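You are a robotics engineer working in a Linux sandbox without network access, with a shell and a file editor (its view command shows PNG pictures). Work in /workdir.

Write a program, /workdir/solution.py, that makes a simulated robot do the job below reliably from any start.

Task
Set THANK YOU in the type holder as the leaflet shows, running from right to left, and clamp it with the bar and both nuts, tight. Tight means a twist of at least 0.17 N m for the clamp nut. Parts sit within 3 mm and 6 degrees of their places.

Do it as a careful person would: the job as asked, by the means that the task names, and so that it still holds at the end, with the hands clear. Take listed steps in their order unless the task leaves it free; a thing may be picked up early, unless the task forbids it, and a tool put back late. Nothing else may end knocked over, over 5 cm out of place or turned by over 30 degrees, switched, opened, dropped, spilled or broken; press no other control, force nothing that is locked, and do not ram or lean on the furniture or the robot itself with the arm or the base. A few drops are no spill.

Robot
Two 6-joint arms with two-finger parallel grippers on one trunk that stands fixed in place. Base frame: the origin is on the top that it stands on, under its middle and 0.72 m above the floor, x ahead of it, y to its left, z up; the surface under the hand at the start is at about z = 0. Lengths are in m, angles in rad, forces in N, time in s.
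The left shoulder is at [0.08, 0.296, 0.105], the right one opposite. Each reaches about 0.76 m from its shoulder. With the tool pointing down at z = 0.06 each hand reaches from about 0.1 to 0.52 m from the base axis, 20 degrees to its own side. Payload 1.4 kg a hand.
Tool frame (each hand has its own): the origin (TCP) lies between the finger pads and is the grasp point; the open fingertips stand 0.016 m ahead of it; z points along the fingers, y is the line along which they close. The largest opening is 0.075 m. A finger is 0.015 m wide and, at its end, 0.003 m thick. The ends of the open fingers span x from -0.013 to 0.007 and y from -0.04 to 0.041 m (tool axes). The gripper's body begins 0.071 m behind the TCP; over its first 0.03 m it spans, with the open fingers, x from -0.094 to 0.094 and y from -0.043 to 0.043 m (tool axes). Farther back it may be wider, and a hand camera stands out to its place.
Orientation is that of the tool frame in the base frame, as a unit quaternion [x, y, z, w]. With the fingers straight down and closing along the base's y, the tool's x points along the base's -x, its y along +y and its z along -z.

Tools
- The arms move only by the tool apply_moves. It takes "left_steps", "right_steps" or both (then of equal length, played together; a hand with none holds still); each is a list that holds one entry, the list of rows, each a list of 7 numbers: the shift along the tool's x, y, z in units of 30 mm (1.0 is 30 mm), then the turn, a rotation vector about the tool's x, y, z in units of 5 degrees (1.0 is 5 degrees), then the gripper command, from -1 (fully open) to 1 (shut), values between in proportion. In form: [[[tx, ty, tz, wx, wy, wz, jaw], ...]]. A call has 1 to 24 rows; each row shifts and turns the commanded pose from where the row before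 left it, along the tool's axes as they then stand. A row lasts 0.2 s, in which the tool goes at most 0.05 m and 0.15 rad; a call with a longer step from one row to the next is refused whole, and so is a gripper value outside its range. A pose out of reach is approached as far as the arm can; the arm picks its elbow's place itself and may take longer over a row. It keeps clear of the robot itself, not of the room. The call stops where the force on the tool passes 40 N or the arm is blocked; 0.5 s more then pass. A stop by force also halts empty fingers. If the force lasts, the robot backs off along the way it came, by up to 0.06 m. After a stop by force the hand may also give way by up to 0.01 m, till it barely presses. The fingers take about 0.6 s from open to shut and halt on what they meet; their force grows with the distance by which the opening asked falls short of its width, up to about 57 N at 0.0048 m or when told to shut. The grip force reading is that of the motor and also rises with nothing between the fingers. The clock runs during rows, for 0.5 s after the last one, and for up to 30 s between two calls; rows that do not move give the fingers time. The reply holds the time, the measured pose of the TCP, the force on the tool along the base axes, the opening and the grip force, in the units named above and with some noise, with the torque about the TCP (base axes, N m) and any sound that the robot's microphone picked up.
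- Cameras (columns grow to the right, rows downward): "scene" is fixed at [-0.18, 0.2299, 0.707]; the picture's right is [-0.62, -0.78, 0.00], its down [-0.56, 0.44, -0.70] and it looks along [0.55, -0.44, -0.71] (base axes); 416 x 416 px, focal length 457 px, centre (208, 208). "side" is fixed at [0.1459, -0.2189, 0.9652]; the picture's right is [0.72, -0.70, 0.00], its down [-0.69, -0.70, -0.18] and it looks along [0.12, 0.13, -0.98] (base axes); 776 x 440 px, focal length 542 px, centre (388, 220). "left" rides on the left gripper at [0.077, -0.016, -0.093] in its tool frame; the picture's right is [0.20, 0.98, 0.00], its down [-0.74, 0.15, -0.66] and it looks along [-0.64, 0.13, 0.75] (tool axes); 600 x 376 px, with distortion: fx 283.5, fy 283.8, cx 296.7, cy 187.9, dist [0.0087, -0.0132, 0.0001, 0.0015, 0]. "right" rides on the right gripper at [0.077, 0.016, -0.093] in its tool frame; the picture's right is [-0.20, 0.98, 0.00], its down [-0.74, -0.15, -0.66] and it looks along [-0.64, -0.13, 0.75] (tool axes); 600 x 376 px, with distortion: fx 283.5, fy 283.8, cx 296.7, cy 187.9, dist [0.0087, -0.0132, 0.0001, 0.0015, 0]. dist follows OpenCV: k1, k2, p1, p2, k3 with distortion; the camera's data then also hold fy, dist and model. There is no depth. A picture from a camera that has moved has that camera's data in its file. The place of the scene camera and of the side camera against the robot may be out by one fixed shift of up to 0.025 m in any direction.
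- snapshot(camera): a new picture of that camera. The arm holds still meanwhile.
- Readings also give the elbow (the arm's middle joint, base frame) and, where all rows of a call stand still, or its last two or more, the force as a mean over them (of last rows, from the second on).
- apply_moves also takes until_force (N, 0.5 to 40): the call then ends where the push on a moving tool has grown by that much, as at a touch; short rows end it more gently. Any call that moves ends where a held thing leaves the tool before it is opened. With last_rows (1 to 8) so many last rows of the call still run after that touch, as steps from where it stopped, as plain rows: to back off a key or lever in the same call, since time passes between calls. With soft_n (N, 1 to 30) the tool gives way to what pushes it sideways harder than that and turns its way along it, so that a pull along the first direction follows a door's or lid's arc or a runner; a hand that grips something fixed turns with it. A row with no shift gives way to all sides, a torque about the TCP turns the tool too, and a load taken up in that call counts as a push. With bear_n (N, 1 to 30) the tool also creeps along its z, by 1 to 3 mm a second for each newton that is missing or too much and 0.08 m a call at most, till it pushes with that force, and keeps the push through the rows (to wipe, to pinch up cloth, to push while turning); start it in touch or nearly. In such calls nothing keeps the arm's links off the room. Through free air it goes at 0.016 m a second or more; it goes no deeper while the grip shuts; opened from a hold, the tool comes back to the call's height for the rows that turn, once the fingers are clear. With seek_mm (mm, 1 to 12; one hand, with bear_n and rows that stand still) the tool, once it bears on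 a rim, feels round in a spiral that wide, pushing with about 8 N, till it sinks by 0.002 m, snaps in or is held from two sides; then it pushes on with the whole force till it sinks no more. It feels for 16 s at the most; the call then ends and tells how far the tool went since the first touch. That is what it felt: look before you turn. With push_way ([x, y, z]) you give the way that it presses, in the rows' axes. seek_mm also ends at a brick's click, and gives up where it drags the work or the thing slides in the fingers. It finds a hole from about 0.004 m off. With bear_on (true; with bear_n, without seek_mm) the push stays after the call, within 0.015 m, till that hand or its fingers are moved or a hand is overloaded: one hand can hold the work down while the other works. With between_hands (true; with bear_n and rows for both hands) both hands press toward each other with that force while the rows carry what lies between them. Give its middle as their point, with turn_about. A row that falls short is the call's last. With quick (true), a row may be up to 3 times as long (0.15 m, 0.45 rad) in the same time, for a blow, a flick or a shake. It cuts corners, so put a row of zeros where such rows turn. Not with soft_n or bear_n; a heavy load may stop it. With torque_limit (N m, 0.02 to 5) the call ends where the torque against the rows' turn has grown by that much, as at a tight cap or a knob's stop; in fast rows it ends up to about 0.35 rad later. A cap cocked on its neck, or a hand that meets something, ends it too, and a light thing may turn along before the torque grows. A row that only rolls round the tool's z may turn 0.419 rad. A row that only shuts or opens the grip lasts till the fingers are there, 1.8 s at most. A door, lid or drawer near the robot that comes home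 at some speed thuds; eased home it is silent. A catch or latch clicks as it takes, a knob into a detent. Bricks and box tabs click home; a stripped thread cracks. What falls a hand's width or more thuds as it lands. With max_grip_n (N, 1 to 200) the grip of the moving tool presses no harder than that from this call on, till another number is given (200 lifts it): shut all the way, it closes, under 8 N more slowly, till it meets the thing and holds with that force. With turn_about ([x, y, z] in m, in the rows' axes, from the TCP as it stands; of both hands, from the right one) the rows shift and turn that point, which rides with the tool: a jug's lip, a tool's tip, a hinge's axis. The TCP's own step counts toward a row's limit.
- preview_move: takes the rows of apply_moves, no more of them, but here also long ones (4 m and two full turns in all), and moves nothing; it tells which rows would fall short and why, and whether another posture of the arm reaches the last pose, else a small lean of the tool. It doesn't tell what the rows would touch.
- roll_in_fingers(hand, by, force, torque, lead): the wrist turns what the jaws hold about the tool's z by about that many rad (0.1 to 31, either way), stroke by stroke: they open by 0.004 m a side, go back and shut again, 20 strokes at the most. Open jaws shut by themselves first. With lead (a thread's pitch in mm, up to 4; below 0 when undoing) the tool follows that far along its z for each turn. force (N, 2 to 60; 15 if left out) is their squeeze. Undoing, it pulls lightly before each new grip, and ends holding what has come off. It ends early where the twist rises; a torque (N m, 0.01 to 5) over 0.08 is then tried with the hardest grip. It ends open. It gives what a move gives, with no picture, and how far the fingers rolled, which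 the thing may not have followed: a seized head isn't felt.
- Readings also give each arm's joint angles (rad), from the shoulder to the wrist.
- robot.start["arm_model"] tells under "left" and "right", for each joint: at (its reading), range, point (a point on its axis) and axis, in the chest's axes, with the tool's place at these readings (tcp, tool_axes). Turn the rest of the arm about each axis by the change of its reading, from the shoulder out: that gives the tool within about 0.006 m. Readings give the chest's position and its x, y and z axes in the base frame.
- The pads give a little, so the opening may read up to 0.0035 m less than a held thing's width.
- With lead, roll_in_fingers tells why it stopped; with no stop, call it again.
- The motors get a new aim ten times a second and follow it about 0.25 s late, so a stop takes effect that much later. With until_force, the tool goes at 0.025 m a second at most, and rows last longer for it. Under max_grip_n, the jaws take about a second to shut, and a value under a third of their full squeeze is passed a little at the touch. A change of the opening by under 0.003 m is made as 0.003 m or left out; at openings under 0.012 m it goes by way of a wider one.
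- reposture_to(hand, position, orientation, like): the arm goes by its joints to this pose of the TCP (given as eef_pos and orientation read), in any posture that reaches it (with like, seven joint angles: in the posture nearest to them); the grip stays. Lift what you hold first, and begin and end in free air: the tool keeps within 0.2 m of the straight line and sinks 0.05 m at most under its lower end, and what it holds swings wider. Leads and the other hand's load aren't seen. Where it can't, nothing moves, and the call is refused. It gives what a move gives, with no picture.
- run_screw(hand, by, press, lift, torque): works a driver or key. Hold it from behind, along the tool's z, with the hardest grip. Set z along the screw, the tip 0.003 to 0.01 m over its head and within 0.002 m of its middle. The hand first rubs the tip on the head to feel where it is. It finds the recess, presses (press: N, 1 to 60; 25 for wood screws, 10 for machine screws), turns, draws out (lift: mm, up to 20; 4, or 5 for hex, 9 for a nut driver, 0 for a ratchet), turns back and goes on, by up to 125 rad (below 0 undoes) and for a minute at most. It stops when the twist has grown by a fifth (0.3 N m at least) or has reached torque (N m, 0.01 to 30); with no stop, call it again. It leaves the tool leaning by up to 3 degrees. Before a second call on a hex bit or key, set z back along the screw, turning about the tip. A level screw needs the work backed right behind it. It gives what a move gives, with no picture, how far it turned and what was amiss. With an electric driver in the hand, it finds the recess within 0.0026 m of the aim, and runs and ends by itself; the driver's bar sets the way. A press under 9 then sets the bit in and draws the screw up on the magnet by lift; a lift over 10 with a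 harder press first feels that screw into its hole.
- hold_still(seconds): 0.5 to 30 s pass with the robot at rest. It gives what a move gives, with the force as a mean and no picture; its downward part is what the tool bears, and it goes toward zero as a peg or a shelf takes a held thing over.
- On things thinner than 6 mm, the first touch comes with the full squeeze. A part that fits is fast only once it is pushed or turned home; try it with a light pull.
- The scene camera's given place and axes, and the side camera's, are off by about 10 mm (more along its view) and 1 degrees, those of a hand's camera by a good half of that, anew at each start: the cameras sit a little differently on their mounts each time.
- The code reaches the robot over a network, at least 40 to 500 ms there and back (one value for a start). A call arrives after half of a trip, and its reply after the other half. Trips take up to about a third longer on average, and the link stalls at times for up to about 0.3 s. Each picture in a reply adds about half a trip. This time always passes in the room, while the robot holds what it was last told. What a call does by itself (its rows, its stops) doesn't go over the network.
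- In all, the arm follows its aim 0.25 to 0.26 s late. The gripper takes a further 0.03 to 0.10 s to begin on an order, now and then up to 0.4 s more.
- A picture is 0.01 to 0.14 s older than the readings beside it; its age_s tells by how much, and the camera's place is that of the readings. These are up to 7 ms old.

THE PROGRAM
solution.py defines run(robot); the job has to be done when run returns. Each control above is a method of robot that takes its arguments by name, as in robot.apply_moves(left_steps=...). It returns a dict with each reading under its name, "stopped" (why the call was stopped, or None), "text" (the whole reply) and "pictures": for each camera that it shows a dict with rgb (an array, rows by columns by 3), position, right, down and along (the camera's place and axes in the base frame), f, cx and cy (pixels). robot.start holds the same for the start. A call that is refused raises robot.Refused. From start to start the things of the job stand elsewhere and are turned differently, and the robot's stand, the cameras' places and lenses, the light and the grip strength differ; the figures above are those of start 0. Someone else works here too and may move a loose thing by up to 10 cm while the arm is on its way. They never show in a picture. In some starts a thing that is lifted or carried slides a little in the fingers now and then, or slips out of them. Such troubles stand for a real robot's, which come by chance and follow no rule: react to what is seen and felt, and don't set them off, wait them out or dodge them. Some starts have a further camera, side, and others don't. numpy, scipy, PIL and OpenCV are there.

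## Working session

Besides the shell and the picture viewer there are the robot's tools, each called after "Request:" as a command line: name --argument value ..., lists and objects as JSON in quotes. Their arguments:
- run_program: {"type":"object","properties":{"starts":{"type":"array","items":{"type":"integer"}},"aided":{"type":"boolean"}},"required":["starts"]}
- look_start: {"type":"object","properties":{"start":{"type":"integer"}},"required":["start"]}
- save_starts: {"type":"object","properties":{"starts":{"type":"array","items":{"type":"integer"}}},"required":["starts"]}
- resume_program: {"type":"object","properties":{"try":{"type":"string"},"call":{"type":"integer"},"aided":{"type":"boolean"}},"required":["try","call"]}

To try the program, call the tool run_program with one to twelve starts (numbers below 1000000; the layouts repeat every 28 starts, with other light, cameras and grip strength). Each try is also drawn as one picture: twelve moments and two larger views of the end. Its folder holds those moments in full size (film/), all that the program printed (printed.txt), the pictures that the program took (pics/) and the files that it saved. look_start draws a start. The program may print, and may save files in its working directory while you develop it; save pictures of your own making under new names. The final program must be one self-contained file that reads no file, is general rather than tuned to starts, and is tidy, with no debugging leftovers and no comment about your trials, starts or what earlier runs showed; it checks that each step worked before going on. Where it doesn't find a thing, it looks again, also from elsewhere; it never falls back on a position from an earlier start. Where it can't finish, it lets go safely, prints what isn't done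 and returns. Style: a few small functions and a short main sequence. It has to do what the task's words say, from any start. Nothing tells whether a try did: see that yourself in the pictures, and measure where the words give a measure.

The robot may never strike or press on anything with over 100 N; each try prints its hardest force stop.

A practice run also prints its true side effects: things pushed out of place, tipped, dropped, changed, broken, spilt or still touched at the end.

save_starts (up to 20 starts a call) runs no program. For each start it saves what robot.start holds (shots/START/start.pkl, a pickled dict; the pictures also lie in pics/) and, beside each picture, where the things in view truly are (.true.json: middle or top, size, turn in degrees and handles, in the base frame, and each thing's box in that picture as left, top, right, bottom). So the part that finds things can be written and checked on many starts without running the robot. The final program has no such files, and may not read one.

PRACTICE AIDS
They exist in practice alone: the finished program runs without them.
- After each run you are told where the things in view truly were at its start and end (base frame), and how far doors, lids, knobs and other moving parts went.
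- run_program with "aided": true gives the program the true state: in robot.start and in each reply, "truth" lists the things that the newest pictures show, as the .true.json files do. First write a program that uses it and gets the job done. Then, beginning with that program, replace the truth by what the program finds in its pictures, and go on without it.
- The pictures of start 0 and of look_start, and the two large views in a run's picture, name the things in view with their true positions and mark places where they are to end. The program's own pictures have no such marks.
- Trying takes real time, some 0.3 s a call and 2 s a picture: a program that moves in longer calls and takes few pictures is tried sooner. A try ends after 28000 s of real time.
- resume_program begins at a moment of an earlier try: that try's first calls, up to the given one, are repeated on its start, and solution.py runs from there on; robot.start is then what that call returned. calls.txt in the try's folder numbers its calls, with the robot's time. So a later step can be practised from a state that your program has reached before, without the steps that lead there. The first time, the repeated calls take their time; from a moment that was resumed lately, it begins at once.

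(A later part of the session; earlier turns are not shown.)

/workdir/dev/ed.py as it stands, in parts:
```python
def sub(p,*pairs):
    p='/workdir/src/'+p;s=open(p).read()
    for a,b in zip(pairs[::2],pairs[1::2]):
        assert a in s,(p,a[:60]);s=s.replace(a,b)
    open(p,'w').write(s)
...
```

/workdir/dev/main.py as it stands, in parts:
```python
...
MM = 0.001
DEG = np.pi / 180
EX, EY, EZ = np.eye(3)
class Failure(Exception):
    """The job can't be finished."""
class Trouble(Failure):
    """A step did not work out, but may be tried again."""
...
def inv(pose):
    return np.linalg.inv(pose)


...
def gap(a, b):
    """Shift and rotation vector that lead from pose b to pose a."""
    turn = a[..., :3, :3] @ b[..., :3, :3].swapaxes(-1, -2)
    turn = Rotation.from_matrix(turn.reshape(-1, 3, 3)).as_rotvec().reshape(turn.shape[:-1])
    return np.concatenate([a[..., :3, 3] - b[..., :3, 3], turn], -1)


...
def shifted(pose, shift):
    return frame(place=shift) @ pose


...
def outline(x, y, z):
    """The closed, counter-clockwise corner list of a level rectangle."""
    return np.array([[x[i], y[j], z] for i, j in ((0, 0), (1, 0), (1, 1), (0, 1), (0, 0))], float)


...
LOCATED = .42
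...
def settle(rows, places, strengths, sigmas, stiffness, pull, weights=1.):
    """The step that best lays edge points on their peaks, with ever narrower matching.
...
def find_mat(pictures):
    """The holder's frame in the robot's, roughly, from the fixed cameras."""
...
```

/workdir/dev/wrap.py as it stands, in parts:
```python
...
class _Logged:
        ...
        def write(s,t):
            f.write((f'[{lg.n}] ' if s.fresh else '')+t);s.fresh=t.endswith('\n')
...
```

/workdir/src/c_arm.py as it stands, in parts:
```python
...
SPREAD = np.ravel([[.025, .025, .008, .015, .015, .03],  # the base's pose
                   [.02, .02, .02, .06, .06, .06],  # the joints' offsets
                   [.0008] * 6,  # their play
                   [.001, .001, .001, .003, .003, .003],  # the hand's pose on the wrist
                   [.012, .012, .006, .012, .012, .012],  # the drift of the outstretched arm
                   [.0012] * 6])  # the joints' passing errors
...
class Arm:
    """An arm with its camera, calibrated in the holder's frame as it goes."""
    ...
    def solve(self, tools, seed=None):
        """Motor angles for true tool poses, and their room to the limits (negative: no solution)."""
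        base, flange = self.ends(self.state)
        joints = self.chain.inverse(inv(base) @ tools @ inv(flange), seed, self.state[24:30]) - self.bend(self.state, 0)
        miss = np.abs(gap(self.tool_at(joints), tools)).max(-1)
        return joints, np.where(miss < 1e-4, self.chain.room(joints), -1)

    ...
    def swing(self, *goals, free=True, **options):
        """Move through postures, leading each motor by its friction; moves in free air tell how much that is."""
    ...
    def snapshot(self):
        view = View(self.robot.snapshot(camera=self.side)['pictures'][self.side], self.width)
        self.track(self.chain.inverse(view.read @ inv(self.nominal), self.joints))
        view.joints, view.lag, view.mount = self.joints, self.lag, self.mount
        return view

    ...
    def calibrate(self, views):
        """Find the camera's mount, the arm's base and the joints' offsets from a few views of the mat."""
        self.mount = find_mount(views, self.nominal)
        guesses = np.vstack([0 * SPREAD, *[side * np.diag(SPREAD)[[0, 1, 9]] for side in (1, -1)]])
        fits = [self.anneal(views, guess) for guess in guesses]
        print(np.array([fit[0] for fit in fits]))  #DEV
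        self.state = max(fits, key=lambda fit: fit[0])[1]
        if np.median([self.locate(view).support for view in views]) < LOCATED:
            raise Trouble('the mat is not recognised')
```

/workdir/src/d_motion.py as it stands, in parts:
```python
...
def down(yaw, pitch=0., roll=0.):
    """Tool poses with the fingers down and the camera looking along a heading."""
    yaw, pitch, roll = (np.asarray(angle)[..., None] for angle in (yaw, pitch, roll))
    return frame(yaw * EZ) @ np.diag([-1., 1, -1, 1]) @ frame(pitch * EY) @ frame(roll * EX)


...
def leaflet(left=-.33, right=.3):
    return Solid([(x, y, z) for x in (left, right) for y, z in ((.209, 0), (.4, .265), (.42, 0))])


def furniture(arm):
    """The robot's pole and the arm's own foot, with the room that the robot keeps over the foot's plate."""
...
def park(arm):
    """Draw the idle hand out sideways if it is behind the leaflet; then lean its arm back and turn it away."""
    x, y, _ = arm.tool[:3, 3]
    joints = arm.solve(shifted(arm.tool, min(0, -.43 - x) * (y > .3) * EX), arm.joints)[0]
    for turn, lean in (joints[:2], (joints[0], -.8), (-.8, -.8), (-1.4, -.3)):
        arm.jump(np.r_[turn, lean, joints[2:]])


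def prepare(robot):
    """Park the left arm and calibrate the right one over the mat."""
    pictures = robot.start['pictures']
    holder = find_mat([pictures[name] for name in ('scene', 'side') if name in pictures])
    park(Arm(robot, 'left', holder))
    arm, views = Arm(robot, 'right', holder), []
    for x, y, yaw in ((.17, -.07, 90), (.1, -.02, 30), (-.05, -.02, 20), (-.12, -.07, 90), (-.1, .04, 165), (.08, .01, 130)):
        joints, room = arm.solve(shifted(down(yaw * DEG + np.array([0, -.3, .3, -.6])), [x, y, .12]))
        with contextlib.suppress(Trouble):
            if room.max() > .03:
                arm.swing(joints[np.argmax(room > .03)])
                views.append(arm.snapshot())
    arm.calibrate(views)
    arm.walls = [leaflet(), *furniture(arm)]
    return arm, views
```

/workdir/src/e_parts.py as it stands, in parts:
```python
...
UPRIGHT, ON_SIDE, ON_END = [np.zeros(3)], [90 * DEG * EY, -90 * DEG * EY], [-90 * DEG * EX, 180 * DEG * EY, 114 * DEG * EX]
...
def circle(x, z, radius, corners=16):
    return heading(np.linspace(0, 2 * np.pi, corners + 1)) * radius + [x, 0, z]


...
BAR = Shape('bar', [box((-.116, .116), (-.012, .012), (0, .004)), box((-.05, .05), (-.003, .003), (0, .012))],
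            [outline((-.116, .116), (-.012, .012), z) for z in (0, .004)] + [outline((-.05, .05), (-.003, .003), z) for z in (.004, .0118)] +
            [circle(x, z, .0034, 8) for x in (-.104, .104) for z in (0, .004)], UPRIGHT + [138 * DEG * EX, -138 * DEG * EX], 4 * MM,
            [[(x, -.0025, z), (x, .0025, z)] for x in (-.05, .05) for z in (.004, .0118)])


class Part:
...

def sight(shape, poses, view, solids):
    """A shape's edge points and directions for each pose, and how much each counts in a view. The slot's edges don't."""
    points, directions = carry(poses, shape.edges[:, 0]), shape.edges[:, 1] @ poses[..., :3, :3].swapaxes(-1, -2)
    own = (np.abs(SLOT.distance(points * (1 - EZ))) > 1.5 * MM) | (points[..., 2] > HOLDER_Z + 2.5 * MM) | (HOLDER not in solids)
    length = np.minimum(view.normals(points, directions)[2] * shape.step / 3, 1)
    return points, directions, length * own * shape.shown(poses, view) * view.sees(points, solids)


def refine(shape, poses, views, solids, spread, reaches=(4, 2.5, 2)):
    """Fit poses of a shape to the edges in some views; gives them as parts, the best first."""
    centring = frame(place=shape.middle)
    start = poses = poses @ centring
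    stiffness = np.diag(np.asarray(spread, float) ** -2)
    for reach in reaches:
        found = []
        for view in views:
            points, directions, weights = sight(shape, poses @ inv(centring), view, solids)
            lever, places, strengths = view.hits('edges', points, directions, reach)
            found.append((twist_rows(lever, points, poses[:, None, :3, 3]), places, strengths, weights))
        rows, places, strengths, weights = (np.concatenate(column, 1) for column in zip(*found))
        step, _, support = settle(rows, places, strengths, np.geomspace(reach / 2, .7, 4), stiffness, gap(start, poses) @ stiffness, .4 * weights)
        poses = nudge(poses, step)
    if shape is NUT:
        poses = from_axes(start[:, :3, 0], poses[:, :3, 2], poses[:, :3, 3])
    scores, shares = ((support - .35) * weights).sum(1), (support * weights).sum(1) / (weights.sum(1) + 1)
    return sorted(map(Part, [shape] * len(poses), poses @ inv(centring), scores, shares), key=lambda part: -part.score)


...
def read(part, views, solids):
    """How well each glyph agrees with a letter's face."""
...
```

View /workdir/tmp/a.png

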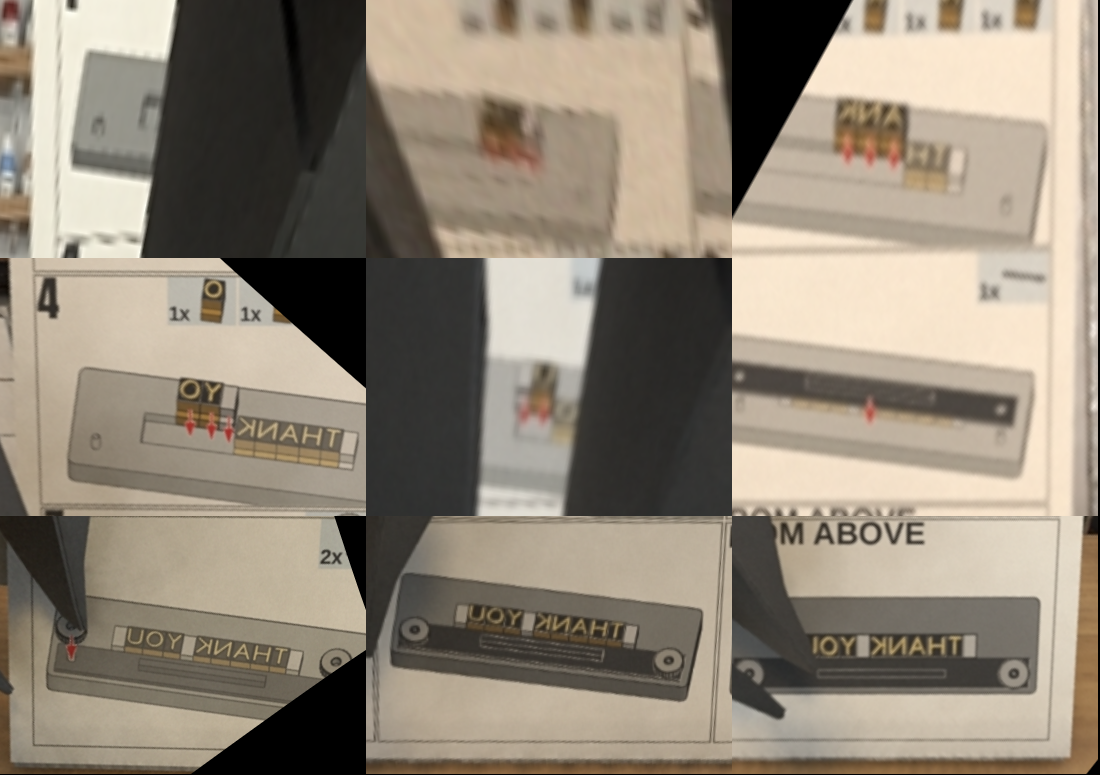

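```bash
cd /workdir/dev; cat ed.py; cat build.py; python3 - <<'E'
from ed import *
s=open('../src/d_motion.py').read()
i=s.index('def prepare(robot):')
s=s[:i]+'''def first_views(arm, height):
    """Views of the mat from a height that is safe for an arm not yet calibrated."""
    views = []
    for x, y, yaw in ((.17, -.07, 90), (.1, -.02, 30), (-.05, -.02, 20), (-.12, -.07, 90), (-.1, .04, 165), (.08, .01, 130)):
        joints, room = arm.solve(shifted(down(yaw * DEG + np.array([0, -.3, .3, -.6])), [x, y, height]))
        with contextlib.suppress(Trouble):
            if room.max() > .03:
                arm.swing(joints[np.argmax(room > .03)])
                views.append(arm.snapshot())
    return views


def prepare(robot):
    """Park the left arm and calibrate the right one over the mat, from other heights if need be."""
    pictures = robot.start['pictures']
    holder = find_mat([pictures[name] for name in ('scene', 'side') if name in pictures])
    park(Arm(robot, 'left', holder))
    arm = Arm(robot, 'right', holder)
    for height in (.12, .14, .16):
        with contextlib.suppress(Trouble):
            if views := first_views(arm, height):
                arm.calibrate(views)
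                arm.walls = [leaflet(), *furniture(arm)]
                return arm, views
    raise Failure('the hand camera finds no bearings on the mat')
'''
open('../src/d_motion.py','w').write(s)
sub('c_arm.py',"""            raise Trouble('the mat is not recognised')""","""            self.state, self.doubt = 0 * SPREAD, np.diag(SPREAD ** 2)
            raise Trouble('the mat is not recognised')""")
sub('e_parts.py',"""            [outline((-.116, .116), (-.012, .012), z) for z in (0, .004)] + [outline((-.05, .05), (-.003, .003), z) for z in (.004, .0118)] +
            [circle(x, z, .0034, 8) for x in (-.104, .104) for z in (0, .004)], UPRIGHT + [138 * DEG * EX, -138 * DEG * EX], 4 * MM,
""","""            [outline((-.116, .116), (-.012, .012), z) for z in (0, .004)] +
            [outline((-.05, .05), (-.003, .003), z) for z in (.004, .0118)] +
            [circle(x, z, .0034, 8) for x in (-.104, .104) for z in (0, .004)],
            UPRIGHT + [138 * DEG * EX, -138 * DEG * EX], 4 * MM,
""",
"""        step, _, support = settle(rows, places, strengths, np.geomspace(reach / 2, .7, 4), stiffness, gap(start, poses) @ stiffness, .4 * weights)
""","""        step, _, support = settle(rows, places, strengths, np.geomspace(reach / 2, .7, 4),
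                                  stiffness, gap(start, poses) @ stiffness, .4 * weights)
""",
"def sight(shape, poses, view, solids):","def visible_edges(shape, poses, view, solids):",
"= sight(shape, poses @ inv(centring)","= visible_edges(shape, poses @ inv(centring)")
E
grep -n "[^.]sight(" ../src/*.py; cat exp8.py
```

```text
def sub(p,*pairs):
    p='/workdir/src/'+p;s=open(p).read()
    for a,b in zip(pairs[::2],pairs[1::2]):
        assert a in s,(p,a[:60]);s=s.replace(a,b)
    open(p,'w').write(s)
def cut(p,a,b,new=''):
    p='/workdir/src/'+p;s=open(p).read();i=s.index(a);j=s.index(b,i) if b else len(s)
    open(p,'w').write(s[:i]+new+s[j:])
import sys,glob,re
src=''.join(open(f).read() for f in sorted(glob.glob('/workdir/src/*.py')))
open('/workdir/dev/main.py','w').write(src+'\ndef checkpoint(*a):pass\n')
clean=''.join(l for l in src.splitlines(True) if not l.rstrip().endswith('#DEV'))
mode=sys.argv[1] if len(sys.argv)>1 else 'main'
if mode=='final': open('/workdir/solution.py','w').write(clean)
elif mode!='none':
    exp='' if mode=='main' else open(f'/workdir/dev/{mode}.py').read()
    wrap=open('/workdir/dev/wrap.py').read()
    open('/workdir/solution.py','w').write(src+'\n'+exp+'\n'+wrap)
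print(len(clean.splitlines()),'lines')
../src/g_bench.py:158:    def sight(self, part, views):
def run(robot):
    bench=restore(robot,'/workdir/runs/039_start147/state_13.pkl');arm=bench.arm
    arm.reply=robot.start;arm.track(np.delete(arm.reading('joint angles'),2));arm.adrift=True;arm.aim=arm.joints;arm.opening=OFF_NUT
    if not robot.start['pictures'].get('right'):robot.start['pictures'].update(robot.snapshot(camera='right')['pictures'])
    bench.loose=[p for p in bench.loose if p.shape is not NUT]
    bench.placed.append(Part(NUT,frame(place=[STUD_X[1],STUD_Y,STUD_Z])))
    look(arm);recover(bench)
    attempt(clamp,bench,STUD_X[1]);retire(arm);print('done')
```

```bash
cd /workdir/dev; cat > exp10.py <<'E'
_cal=Arm.calibrate;_n=[0]
def _calibrate(self,views):
    global LOCATED
    _n[0]+=1;LOCATED=.42 if _n[0]>2 else 2
    try:_cal(self,views)
    finally:print('calibrate',_n[0],len(views),[round(getattr(v,'support',0),2) for v in views])
Arm.calibrate=_calibrate
_seat=seat_type
def seat_type(bench,index):
    if index: raise Failure('this is a test')
    _seat(bench,index)
E
python3 build.py exp10
```

```text
1967 lines
```

Request:
run_program --starts '[202,204,164]'

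```text
start 202: the program ran to its end; ended at 278 s after 136 calls; force stops 0; side effects: none; picture: runs/044_start202/film.png
truly, at the start (base frame, m): type holder middle [0.311, -0.184, 0.025], turned -45.0 degrees; blank spacer middle [0.113, -0.111, 0.01], turned 29.0 degrees; letter t type middle [0.478, -0.389, 0.02], turned -78.0 degrees; letter h type middle [0.21, -0.072, 0.02], turned 91.0 degrees; letter a type middle [0.401, -0.334, 0.02], turned -45.0 degrees; letter n type middle [0.465, -0.236, 0.02], turned 115.0 degrees; letter k type middle [0.168, -0.016, 0.02], turned -45.0 degrees; blank spacer middle [0.21, 0.027, 0.018], turned -45.0 degrees; letter y type middle [0.433, -0.399, 0.02], turned -33.0 degrees; letter o type middle [0.161, -0.094, 0.02], turned -45.0 degrees; letter u type middle [0.281, -0.062, 0.02], turned -21.0 degrees; blank spacer middle [0.546, -0.303, 0.018], turned 62.0 degrees; clamp bar middle [0.396, -0.099, 0.024], turned -45.0 degrees; clamp nut middle [0.279, 0.042, 0.012], turned -45.0 degrees; clamp nut middle [0.545, -0.18, 0.012], turned -161.0 degrees; foil type project board middle [0.343, -0.152, 0.009], turned -45.0 degrees
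truly, at the end (base frame, m): type holder middle [0.311, -0.184, 0.025], turned -45.0 degrees; blank spacer middle [0.357, -0.233, 0.03], turned -44.0 degrees; letter t type middle [0.478, -0.389, 0.02], turned -78.0 degrees; letter h type middle [0.21, -0.072, 0.02], turned 91.0 degrees; letter a type middle [0.401, -0.334, 0.02], turned -45.0 degrees; letter n type middle [0.465, -0.236, 0.02], turned 115.0 degrees; letter k type middle [0.168, -0.016, 0.02], turned -45.0 degrees; blank spacer middle [0.21, 0.027, 0.018], turned -45.0 degrees; letter y type middle [0.433, -0.4, 0.02], turned -33.0 degrees; letter o type middle [0.161, -0.094, 0.02], turned -45.0 degrees; letter u type middle [0.281, -0.062, 0.02], turned -21.0 degrees; blank spacer middle [0.546, -0.303, 0.018], turned 62.0 degrees; clamp bar middle [0.396, -0.099, 0.024], turned -45.0 degrees; clamp nut middle [0.279, 0.042, 0.012], turned -45.0 degrees; clamp nut middle [0.545, -0.18, 0.012], turned -161.0 degrees; foil type project board middle [0.343, -0.152, 0.009], turned -45.0 degrees
real 314 cpu 90 | [136] Stopped, as this is a test. Not done: the T at place 2 from the right, the H at place 3 from the right, the A at place 4 from the right, the N at place 5 from the right, the K at place 6 from th

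start 204: the program ran to its end; ended at 286 s after 137 calls; force stops 0; side effects: none; picture: runs/044_start204/film.png
truly, at the start (base frame, m): type holder middle [0.311, -0.113, 0.025], turned -45.0 degrees; blank spacer middle [0.101, -0.129, 0.01], turned -128.0 degrees; letter t type middle [0.506, -0.257, 0.02], turned 37.0 degrees; letter h type middle [0.203, 0.019, 0.02], turned -45.0 degrees; letter a type middle [0.39, -0.287, 0.02], turned -30.0 degrees; letter n type middle [0.491, -0.192, 0.02], turned 166.0 degrees; letter k type middle [0.168, 0.055, 0.02], turned -45.0 degrees; blank spacer middle [0.278, 0.205, 0.01], turned 7.0 degrees; letter y type middle [0.437, -0.299, 0.02], turned -45.0 degrees; letter o type middle [0.18, -0.026, 0.02], turned -18.0 degrees; letter u type middle [0.271, 0.047, 0.02], turned 64.0 degrees; blank spacer middle [0.478, -0.325, 0.018], turned -173.0 degrees; clamp bar middle [0.439, 0.002, 0.014], turned -52.0 degrees; clamp nut middle [0.279, 0.112, 0.012], turned -45.0 degrees; clamp nut middle [0.535, -0.174, 0.012], turned 77.0 degrees; foil type project board middle [0.343, -0.081, 0.009], turned -45.0 degrees
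truly, at the end (base frame, m): type holder middle [0.311, -0.113, 0.025], turned -45.0 degrees; blank spacer middle [0.101, -0.129, 0.01], turned -128.0 degrees; letter t type middle [0.506, -0.257, 0.02], turned 37.0 degrees; letter h type middle [0.203, 0.019, 0.02], turned -45.0 degrees; letter a type middle [0.39, -0.287, 0.02], turned -30.0 degrees; letter n type middle [0.491, -0.192, 0.02], turned 166.0 degrees; letter k type middle [0.168, 0.055, 0.02], turned -45.0 degrees; blank spacer middle [0.278, 0.205, 0.01], turned 7.0 degrees; letter y type middle [0.437, -0.299, 0.02], turned -45.0 degrees; letter o type middle [0.18, -0.026, 0.02], turned -18.0 degrees; letter u type middle [0.271, 0.047, 0.02], turned 64.0 degrees; blank spacer middle [0.358, -0.164, 0.03], turned -45.0 degrees; clamp bar middle [0.439, 0.002, 0.014], turned -52.0 degrees; clamp nut middle [0.279, 0.112, 0.012], turned -45.0 degrees; clamp nut middle [0.535, -0.174, 0.012], turned 77.0 degrees; foil type project board middle [0.343, -0.081, 0.009], turned -45.0 degrees
real 307 cpu 73 | [137] Stopped, as this is a test. Not done: the T at place 2 from the right, the H at place 3 from the right, the A at place 4 from the right, the N at place 5 from the right, the K at place 6 from th

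start 164: the program ran to its end; ended at 357 s after 179 calls; force stops 0; side effects: none; picture: runs/044_start164/film.png
truly, at the start (base frame, m): type holder middle [0.311, -0.113, 0.025], turned -45.0 degrees; blank spacer middle [0.139, -0.11, 0.01], turned 143.0 degrees; letter t type middle [0.479, -0.256, 0.02], turned -45.0 degrees; letter h type middle [0.203, 0.019, 0.02], turned -45.0 degrees; letter a type middle [0.392, -0.248, 0.02], turned -20.0 degrees; letter n type middle [0.494, -0.213, 0.02], turned 6.0 degrees; letter k type middle [0.168, 0.055, 0.02], turned -45.0 degrees; blank spacer middle [0.21, 0.097, 0.018], turned -45.0 degrees; letter y type middle [0.474, -0.328, 0.02], turned 124.0 degrees; letter o type middle [0.161, -0.023, 0.02], turned -45.0 degrees; letter u type middle [0.263, 0.028, 0.02], turned -150.0 degrees; blank spacer middle [0.592, -0.204, 0.018], turned 149.0 degrees; clamp bar middle [0.396, -0.028, 0.024], turned -45.0 degrees; clamp nut middle [0.315, 0.149, 0.004], turned -122.0 degrees; clamp nut middle [0.488, -0.088, 0.012], turned 53.0 degrees; foil type project board middle [0.343, -0.081, 0.009], turned -45.0 degrees
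truly, at the end (base frame, m): type holder middle [0.311, -0.113, 0.025], turned -45.0 degrees; blank spacer middle [0.139, -0.11, 0.01], turned 143.0 degrees; letter t type middle [0.479, -0.256, 0.02], turned -45.0 degrees; letter h type middle [0.203, 0.019, 0.02], turned -45.0 degrees; letter a type middle [0.392, -0.248, 0.02], turned -20.0 degrees; letter n type middle [0.494, -0.213, 0.02], turned 6.0 degrees; letter k type middle [0.168, 0.055, 0.02], turned -45.0 degrees; blank spacer middle [0.21, 0.097, 0.018], turned -45.0 degrees; letter y type middle [0.474, -0.328, 0.02], turned 125.0 degrees; letter o type middle [0.161, -0.023, 0.02], turned -45.0 degrees; letter u type middle [0.263, 0.028, 0.02], turned -150.0 degrees; blank spacer middle [0.358, -0.163, 0.03], turned -44.0 degrees; clamp bar middle [0.396, -0.028, 0.024], turned -45.0 degrees; clamp nut middle [0.315, 0.149, 0.004], turned -122.0 degrees; clamp nut middle [0.488, -0.088, 0.012], turned 53.0 degrees; foil type project board middle [0.343, -0.081, 0.009], turned -45.0 degrees
real 373 cpu 94 | [179] Stopped, as this is a test. Not done: the T at place 2 from the right, the H at place 3 from the right, the A at place 4 from the right, the N at place 5 from the right, the K at place 6 from th
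```

```bash
cd /workdir; grep -h calibrate runs/044_*/out.txt; cd dev; python3 build.py final; cd ..; cp solution.py tmp/final1.py; cp -r src tmp/src_bak11; python3 -m pyflakes solution.py 2>&1 | head; python3 -c "import ast;ast.parse(open('solution.py').read())"; grep -n "print(" solution.py
```

```text
[17] calibrate 1 6 [np.float64(0.73), np.float64(0.75), np.float64(0.72), np.float64(0.74), np.float64(0.77), np.float64(0.77)]
[29] calibrate 2 6 [np.float64(0.73), np.float64(0.75), np.float64(0.73), np.float64(0.73), np.float64(0.75), np.float64(0.76)]
[37] calibrate 3 4 [np.float64(0.71), np.float64(0.79), np.float64(0.73), np.float64(0.73)]
[17] calibrate 1 6 [np.float64(0.76), np.float64(0.76), np.float64(0.73), np.float64(0.73), np.float64(0.74), np.float64(0.78)]
[29] calibrate 2 6 [np.float64(0.74), np.float64(0.78), np.float64(0.75), np.float64(0.73), np.float64(0.75), np.float64(0.77)]
[39] calibrate 3 5 [np.float64(0.76), np.float64(0.74), np.float64(0.71), np.float64(0.75), np.float64(0.78)]
[17] calibrate 1 6 [np.float64(0.65), np.float64(0.65), np.float64(0.63), np.float64(0.66), np.float64(0.72), np.float64(0.71)]
[29] calibrate 2 6 [np.float64(0.64), np.float64(0.63), np.float64(0.63), np.float64(0.64), np.float64(0.72), np.float64(0.7)]
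[33] calibrate 3 2 [np.float64(0.62), np.float64(0.63)]
1967 lines
python3.13: No module named pyflakes
1753:            print(f'{step.__name__}: {trouble}')
1965:        print('THANK YOU is set and clamped.')
1967:        print(f'Stopped, as {failure}. Not done: {", ".join(step[0] for step in steps)}.')
```

Request:
run_program --starts '[208,209,210,211,212,213,214,215]'

```text
start 208: the program ran to its end; ended at 3382 s after 1372 calls; force stops 0; side effects: none; picture: runs/045_start208/film.png
truly, at the start (base frame, m): type holder middle [0.311, -0.113, 0.025], turned -45.0 degrees; blank spacer middle [0.153, -0.092, 0.005], turned -16.0 degrees; letter t type middle [0.479, -0.256, 0.02], turned -45.0 degrees; letter h type middle [0.199, -0.002, 0.02], turned -179.0 degrees; letter a type middle [0.384, -0.262, 0.02], turned -69.0 degrees; letter n type middle [0.512, -0.164, 0.02], turned -75.0 degrees; letter k type middle [0.168, 0.055, 0.02], turned -45.0 degrees; blank spacer middle [0.21, 0.097, 0.018], turned -45.0 degrees; letter y type middle [0.437, -0.299, 0.02], turned -45.0 degrees; letter o type middle [0.161, -0.023, 0.02], turned -45.0 degrees; letter u type middle [0.256, 0.038, 0.02], turned 72.0 degrees; blank spacer middle [0.605, -0.227, 0.005], turned -78.0 degrees; clamp bar middle [0.395, -0.016, 0.014], turned 102.0 degrees; clamp nut middle [0.291, 0.093, 0.012], turned -12.0 degrees; clamp nut middle [0.538, -0.093, 0.01], turned 75.0 degrees; foil type project board middle [0.343, -0.081, 0.009], turned -45.0 degrees
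truly, at the end (base frame, m): type holder middle [0.312, -0.114, 0.025], turned -45.0 degrees; blank spacer middle [0.3, -0.106, 0.03], turned -45.0 degrees; letter t type middle [0.35, -0.156, 0.032], turned -45.0 degrees; letter h type middle [0.34, -0.146, 0.032], turned -45.0 degrees; letter a type middle [0.33, -0.135, 0.032], turned -45.0 degrees; letter n type middle [0.319, -0.124, 0.032], turned -45.0 degrees; letter k type middle [0.309, -0.114, 0.032], turned -45.0 degrees; blank spacer middle [0.262, -0.067, 0.03], turned -45.0 degrees; letter y type middle [0.292, -0.097, 0.032], turned -45.0 degrees; letter o type middle [0.281, -0.087, 0.032], turned -45.0 degrees; letter u type middle [0.271, -0.076, 0.032], turned -45.0 degrees; blank spacer middle [0.358, -0.164, 0.03], turned -45.0 degrees; clamp bar middle [0.296, -0.129, 0.036], turned -45.0 degrees; clamp nut middle [0.369, -0.203, 0.038], turned 142.0 degrees; clamp nut middle [0.223, -0.055, 0.038], turned 59.0 degrees; foil type project board middle [0.343, -0.082, 0.009], turned -45.0 degrees
seat_type: stopped in row 13 (right hand): the held thing left the tool; the commanded pose is now the measured one
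THANK YOU is set and clamped.

start 209: the simulator could not run this start; take another

start 210: the program ran to its end; ended at 2696 s after 1176 calls; force stops 0; side effects: none; picture: runs/045_start210/film.png
truly, at the start (base frame, m): type holder middle [0.346, -0.148, 0.025], turned -45.0 degrees; blank spacer middle [0.14, -0.085, 0.005], turned 160.0 degrees; letter t type middle [0.567, -0.302, 0.02], turned -119.0 degrees; letter h type middle [0.246, -0.021, 0.02], turned -159.0 degrees; letter a type middle [0.419, -0.302, 0.02], turned 115.0 degrees; letter n type middle [0.484, -0.188, 0.02], turned 28.0 degrees; letter k type middle [0.203, 0.019, 0.02], turned -45.0 degrees; blank spacer middle [0.246, 0.062, 0.018], turned -45.0 degrees; letter y type middle [0.446, -0.328, 0.02], turned -9.0 degrees; letter o type middle [0.196, -0.058, 0.02], turned -45.0 degrees; letter u type middle [0.303, -0.012, 0.02], turned 35.0 degrees; blank spacer middle [0.588, -0.268, 0.018], turned -67.0 degrees; clamp bar middle [0.431, -0.064, 0.024], turned -45.0 degrees; clamp nut middle [0.315, 0.077, 0.012], turned -45.0 degrees; clamp nut middle [0.578, -0.221, 0.012], turned -61.0 degrees; foil type project board middle [0.378, -0.117, 0.009], turned -45.0 degrees
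truly, at the end (base frame, m): type holder middle [0.347, -0.149, 0.025], turned -45.0 degrees; blank spacer middle [0.335, -0.141, 0.03], turned -45.0 degrees; letter t type middle [0.386, -0.191, 0.032], turned -45.0 degrees; letter h type middle [0.376, -0.181, 0.032], turned -45.0 degrees; letter a type middle [0.365, -0.171, 0.032], turned -45.0 degrees; letter n type middle [0.354, -0.16, 0.032], turned -45.0 degrees; letter k type middle [0.344, -0.149, 0.032], turned -45.0 degrees; blank spacer middle [0.297, -0.102, 0.03], turned -45.0 degrees; letter y type middle [0.327, -0.132, 0.032], turned -45.0 degrees; letter o type middle [0.317, -0.122, 0.032], turned -45.0 degrees; letter u type middle [0.306, -0.111, 0.032], turned -45.0 degrees; blank spacer middle [0.393, -0.2, 0.03], turned -45.0 degrees; clamp bar middle [0.331, -0.164, 0.036], turned -45.0 degrees; clamp nut middle [0.404, -0.238, 0.038], turned 68.0 degrees; clamp nut middle [0.258, -0.09, 0.038], turned -9.0 degrees; foil type project board middle [0.378, -0.117, 0.009], turned -45.0 degrees
lay_bar: stopped in row 8 (right hand): the held thing left the tool; the commanded pose is now the measured one
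THANK YOU is set and clamped.

start 211: the program ran to its end; ended at 2674 s after 1194 calls; force stops 0; side effects: none; picture: runs/045_start211/film.png
truly, at the start (base frame, m): type holder middle [0.276, -0.219, 0.025], turned -45.0 degrees; blank spacer middle [0.114, -0.233, 0.01], turned 69.0 degrees; letter t type middle [0.5, -0.399, 0.007], turned -140.0 degrees; letter h type middle [0.168, -0.087, 0.02], turned -45.0 degrees; letter a type middle [0.345, -0.383, 0.02], turned -53.0 degrees; letter n type middle [0.456, -0.316, 0.02], turned -168.0 degrees; letter k type middle [0.133, -0.051, 0.02], turned -45.0 degrees; blank spacer middle [0.226, 0.115, 0.01], turned -157.0 degrees; letter y type middle [0.403, -0.425, 0.02], turned 40.0 degrees; letter o type middle [0.126, -0.129, 0.02], turned -45.0 degrees; letter u type middle [0.231, -0.046, 0.02], turned -165.0 degrees; blank spacer middle [0.562, -0.283, 0.018], turned 54.0 degrees; clamp bar middle [0.349, -0.136, 0.024], turned -56.0 degrees; clamp nut middle [0.244, 0.006, 0.012], turned -45.0 degrees; clamp nut middle [0.483, -0.248, 0.012], turned -123.0 degrees; foil type project board middle [0.308, -0.187, 0.009], turned -45.0 degrees
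truly, at the end (base frame, m): type holder middle [0.276, -0.22, 0.025], turned -45.0 degrees; blank spacer middle [0.227, -0.174, 0.03], turned -45.0 degrees; letter t type middle [0.315, -0.262, 0.032], turned -45.0 degrees; letter h type middle [0.305, -0.253, 0.032], turned -45.0 degrees; letter a type middle [0.295, -0.242, 0.032], turned -45.0 degrees; letter n type middle [0.283, -0.231, 0.032], turned -45.0 degrees; letter k type middle [0.273, -0.221, 0.032], turned -45.0 degrees; blank spacer middle [0.265, -0.212, 0.03], turned -45.0 degrees; letter y type middle [0.257, -0.203, 0.032], turned -45.0 degrees; letter o type middle [0.246, -0.193, 0.032], turned -45.0 degrees; letter u type middle [0.235, -0.183, 0.032], turned -45.0 degrees; blank spacer middle [0.323, -0.271, 0.03], turned -45.0 degrees; clamp bar middle [0.261, -0.236, 0.036], turned 135.0 degrees; clamp nut middle [0.187, -0.162, 0.038], turned -112.0 degrees; clamp nut middle [0.334, -0.309, 0.038], turned -129.0 degrees; foil type project board middle [0.308, -0.188, 0.009], turned -45.0 degrees
seat_type: the unread letter is askew in the hand
lay_bar: the bar does not lie on the holder
THANK YOU is set and clamped.

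start 212: the program ran to its end; ended at 2523 s after 1024 calls; force stops 0; side effects: none; picture: runs/045_start212/film.png
truly, at the start (base frame, m): type holder middle [0.311, -0.113, 0.025], turned -45.0 degrees; blank spacer middle [0.094, -0.179, 0.01], turned -112.0 degrees; letter t type middle [0.53, -0.293, 0.016], turned 24.0 degrees; letter h type middle [0.203, 0.019, 0.02], turned -45.0 degrees; letter a type middle [0.401, -0.263, 0.02], turned -45.0 degrees; letter n type middle [0.493, -0.206, 0.02], turned 9.0 degrees; letter k type middle [0.168, 0.055, 0.02], turned -45.0 degrees; blank spacer middle [0.29, 0.186, 0.01], turned 175.0 degrees; letter y type middle [0.437, -0.332, 0.02], turned -27.0 degrees; letter o type middle [0.161, -0.023, 0.02], turned -45.0 degrees; letter u type middle [0.246, 0.062, 0.02], turned -45.0 degrees; blank spacer middle [0.551, -0.241, 0.018], turned 122.0 degrees; clamp bar middle [0.396, -0.028, 0.024], turned -45.0 degrees; clamp nut middle [0.279, 0.112, 0.012], turned -45.0 degrees; clamp nut middle [0.498, -0.115, 0.012], turned 114.0 degrees; foil type project board middle [0.343, -0.081, 0.009], turned -45.0 degrees
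truly, at the end (base frame, m): type holder middle [0.312, -0.114, 0.025], turned -45.0 degrees; blank spacer middle [0.262, -0.067, 0.03], turned -45.0 degrees; letter t type middle [0.35, -0.156, 0.032], turned -45.0 degrees; letter h type middle [0.341, -0.146, 0.032], turned -45.0 degrees; letter a type middle [0.33, -0.136, 0.032], turned -45.0 degrees; letter n type middle [0.319, -0.125, 0.032], turned -45.0 degrees; letter k type middle [0.309, -0.114, 0.032], turned -45.0 degrees; blank spacer middle [0.3, -0.106, 0.03], turned -45.0 degrees; letter y type middle [0.292, -0.097, 0.032], turned -45.0 degrees; letter o type middle [0.282, -0.087, 0.032], turned -45.0 degrees; letter u type middle [0.271, -0.076, 0.032], turned -45.0 degrees; blank spacer middle [0.358, -0.165, 0.03], turned -45.0 degrees; clamp bar middle [0.296, -0.13, 0.036], turned -45.0 degrees; clamp nut middle [0.223, -0.056, 0.038], turned -42.0 degrees; clamp nut middle [0.37, -0.203, 0.038], turned 108.0 degrees; foil type project board middle [0.343, -0.082, 0.009], turned -45.0 degrees
THANK YOU is set and clamped.

start 213: the program ran to its end; ended at 2594 s after 1116 calls; force stops 0; side effects: none; picture: runs/045_start213/film.png
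truly, at the start (base frame, m): type holder middle [0.295, -0.095, 0.025], turned -45.0 degrees; blank spacer middle [0.109, 0.03, 0.018], turned -45.0 degrees; letter t type middle [0.573, -0.242, 0.012], turned 97.0 degrees; letter h type middle [0.187, 0.037, 0.02], turned -45.0 degrees; letter a type middle [0.389, -0.226, 0.02], turned 52.0 degrees; letter n type middle [0.48, -0.197, 0.02], turned -25.0 degrees; letter k type middle [0.152, 0.073, 0.02], turned -45.0 degrees; blank spacer middle [0.194, 0.115, 0.018], turned -45.0 degrees; letter y type middle [0.421, -0.28, 0.02], turned -45.0 degrees; letter o type middle [0.148, -0.031, 0.02], turned -155.0 degrees; letter u type middle [0.276, 0.047, 0.02], turned 47.0 degrees; blank spacer middle [0.54, -0.203, 0.018], turned -112.0 degrees; clamp bar middle [0.418, 0.057, 0.006], turned -47.0 degrees; clamp nut middle [0.263, 0.131, 0.012], turned -45.0 degrees; clamp nut middle [0.521, -0.126, 0.012], turned -45.0 degrees; foil type project board middle [0.327, -0.063, 0.009], turned -45.0 degrees
truly, at the end (base frame, m): type holder middle [0.296, -0.096, 0.025], turned -45.0 degrees; blank spacer middle [0.343, -0.146, 0.03], turned -45.0 degrees; letter t type middle [0.334, -0.138, 0.032], turned -45.0 degrees; letter h type middle [0.324, -0.128, 0.032], turned -45.0 degrees; letter a type middle [0.314, -0.117, 0.032], turned -45.0 degrees; letter n type middle [0.303, -0.107, 0.032], turned -45.0 degrees; letter k type middle [0.293, -0.096, 0.032], turned -45.0 degrees; blank spacer middle [0.284, -0.088, 0.03], turned -45.0 degrees; letter y type middle [0.276, -0.079, 0.032], turned -45.0 degrees; letter o type middle [0.265, -0.069, 0.032], turned -45.0 degrees; letter u type middle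 [0.255, -0.058, 0.032], turned -45.0 degrees; blank spacer middle [0.246, -0.05, 0.03], turned -45.0 degrees; clamp bar middle [0.28, -0.111, 0.036], turned -45.0 degrees; clamp nut middle [0.207, -0.038, 0.038], turned -52.0 degrees; clamp nut middle [0.354, -0.185, 0.038], turned -169.0 degrees; foil type project board middle [0.327, -0.063, 0.009], turned -45.0 degrees
THANK YOU is set and clamped.

start 214: the program ran to its end; ended at 2713 s after 1166 calls; force stops 0; side effects: none; picture: runs/045_start214/film.png
truly, at the start (base frame, m): type holder middle [0.311, -0.113, 0.025], turned -45.0 degrees; blank spacer middle [0.1, -0.17, 0.01], turned 122.0 degrees; letter t type middle [0.504, -0.265, 0.02], turned -9.0 degrees; letter h type middle [0.203, 0.019, 0.02], turned -45.0 degrees; letter a type middle [0.453, -0.284, 0.02], turned -45.0 degrees; letter n type middle [0.501, -0.21, 0.02], turned -45.0 degrees; letter k type middle [0.168, 0.055, 0.02], turned -45.0 degrees; blank spacer middle [0.21, 0.097, 0.018], turned -45.0 degrees; letter y type middle [0.463, -0.332, 0.02], turned 180.0 degrees; letter o type middle [0.191, -0.03, 0.02], turned -39.0 degrees; letter u type middle [0.282, 0.061, 0.02], turned -90.0 degrees; blank spacer middle [0.581, -0.181, 0.018], turned -81.0 degrees; clamp bar middle [0.396, -0.028, 0.024], turned -45.0 degrees; clamp nut middle [0.294, 0.164, 0.004], turned -46.0 degrees; clamp nut middle [0.523, -0.061, 0.004], turned 72.0 degrees; foil type project board middle [0.343, -0.081, 0.009], turned -45.0 degrees
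truly, at the end (base frame, m): type holder middle [0.312, -0.113, 0.025], turned -45.0 degrees; blank spacer middle [0.3, -0.105, 0.03], turned -45.0 degrees; letter t type middle [0.35, -0.156, 0.032], turned -45.0 degrees; letter h type middle [0.34, -0.146, 0.032], turned -45.0 degrees; letter a type middle [0.33, -0.135, 0.032], turned -45.0 degrees; letter n type middle [0.319, -0.124, 0.032], turned -45.0 degrees; letter k type middle [0.309, -0.114, 0.032], turned -45.0 degrees; blank spacer middle [0.262, -0.067, 0.03], turned -45.0 degrees; letter y type middle [0.292, -0.097, 0.032], turned -45.0 degrees; letter o type middle [0.282, -0.086, 0.032], turned -45.0 degrees; letter u type middle [0.271, -0.076, 0.032], turned -45.0 degrees; blank spacer middle [0.359, -0.164, 0.03], turned -45.0 degrees; clamp bar middle [0.296, -0.129, 0.036], turned -45.0 degrees; clamp nut middle [0.223, -0.055, 0.038], turned -59.0 degrees; clamp nut middle [0.369, -0.203, 0.038], turned 122.0 degrees; foil type project board middle [0.343, -0.081, 0.009], turned -45.0 degrees
THANK YOU is set and clamped.

start 215: the program ran to its end; ended at 2362 s after 1075 calls; force stops 0; side effects: none; picture: runs/045_start215/film.png
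truly, at the start (base frame, m): type holder middle [0.311, -0.113, 0.025], turned -45.0 degrees; blank spacer middle [0.084, -0.112, 0.01], turned 124.0 degrees; letter t type middle [0.513, -0.232, 0.02], turned -126.0 degrees; letter h type middle [0.206, -0.006, 0.02], turned -108.0 degrees; letter a type middle [0.401, -0.263, 0.02], turned -45.0 degrees; letter n type middle [0.434, -0.13, 0.02], turned -94.0 degrees; letter k type middle [0.168, 0.055, 0.02], turned -45.0 degrees; blank spacer middle [0.21, 0.097, 0.018], turned -45.0 degrees; letter y type middle [0.437, -0.299, 0.02], turned -45.0 degrees; letter o type middle [0.161, -0.061, 0.02], turned -112.0 degrees; letter u type middle [0.268, 0.057, 0.02], turned -90.0 degrees; blank spacer middle [0.605, -0.174, 0.018], turned 60.0 degrees; clamp bar middle [0.454, -0.033, 0.018], turned -28.0 degrees; clamp nut middle [0.291, 0.093, 0.012], turned -26.0 degrees; clamp nut middle [0.517, -0.118, 0.012], turned -155.0 degrees; foil type project board middle [0.343, -0.081, 0.009], turned -45.0 degrees
truly, at the end (base frame, m): type holder middle [0.311, -0.114, 0.025], turned -45.0 degrees; blank spacer middle [0.3, -0.106, 0.03], turned -45.0 degrees; letter t type middle [0.35, -0.156, 0.032], turned -45.0 degrees; letter h type middle [0.34, -0.146, 0.032], turned -45.0 degrees; letter a type middle [0.329, -0.135, 0.032], turned -45.0 degrees; letter n type middle [0.319, -0.124, 0.032], turned -45.0 degrees; letter k type middle [0.308, -0.114, 0.032], turned -45.0 degrees; blank spacer middle [0.261, -0.067, 0.03], turned -45.0 degrees; letter y type middle [0.291, -0.097, 0.032], turned -45.0 degrees; letter o type middle [0.281, -0.087, 0.032], turned -45.0 degrees; letter u type middle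 [0.27, -0.076, 0.032], turned -45.0 degrees; blank spacer middle [0.358, -0.164, 0.03], turned -45.0 degrees; clamp bar middle [0.295, -0.129, 0.036], turned -45.0 degrees; clamp nut middle [0.222, -0.055, 0.038], turned -34.0 degrees; clamp nut middle [0.369, -0.203, 0.038], turned 72.0 degrees; foil type project board middle [0.343, -0.081, 0.009], turned -45.0 degrees
THANK YOU is set and clamped.
```

```bash
cd /workdir; ls runs/045_start211; cat runs/045_start211/printed.txt; tail -5 runs/045_start211/calls.txt | cut -c1-400
```

```text
calls.txt
film
film.png
pics
printed.txt
solution.py
seat_type: the unread letter is askew in the hand
lay_bar: the bar does not lie on the holder
THANK YOU is set and clamped.
1190 2664.8 s reposture_to
1191 2668.3 s apply_moves
1192 2669.9 s apply_moves
1193 2670.1 s preview_move
1194 2674.2 s apply_moves
```

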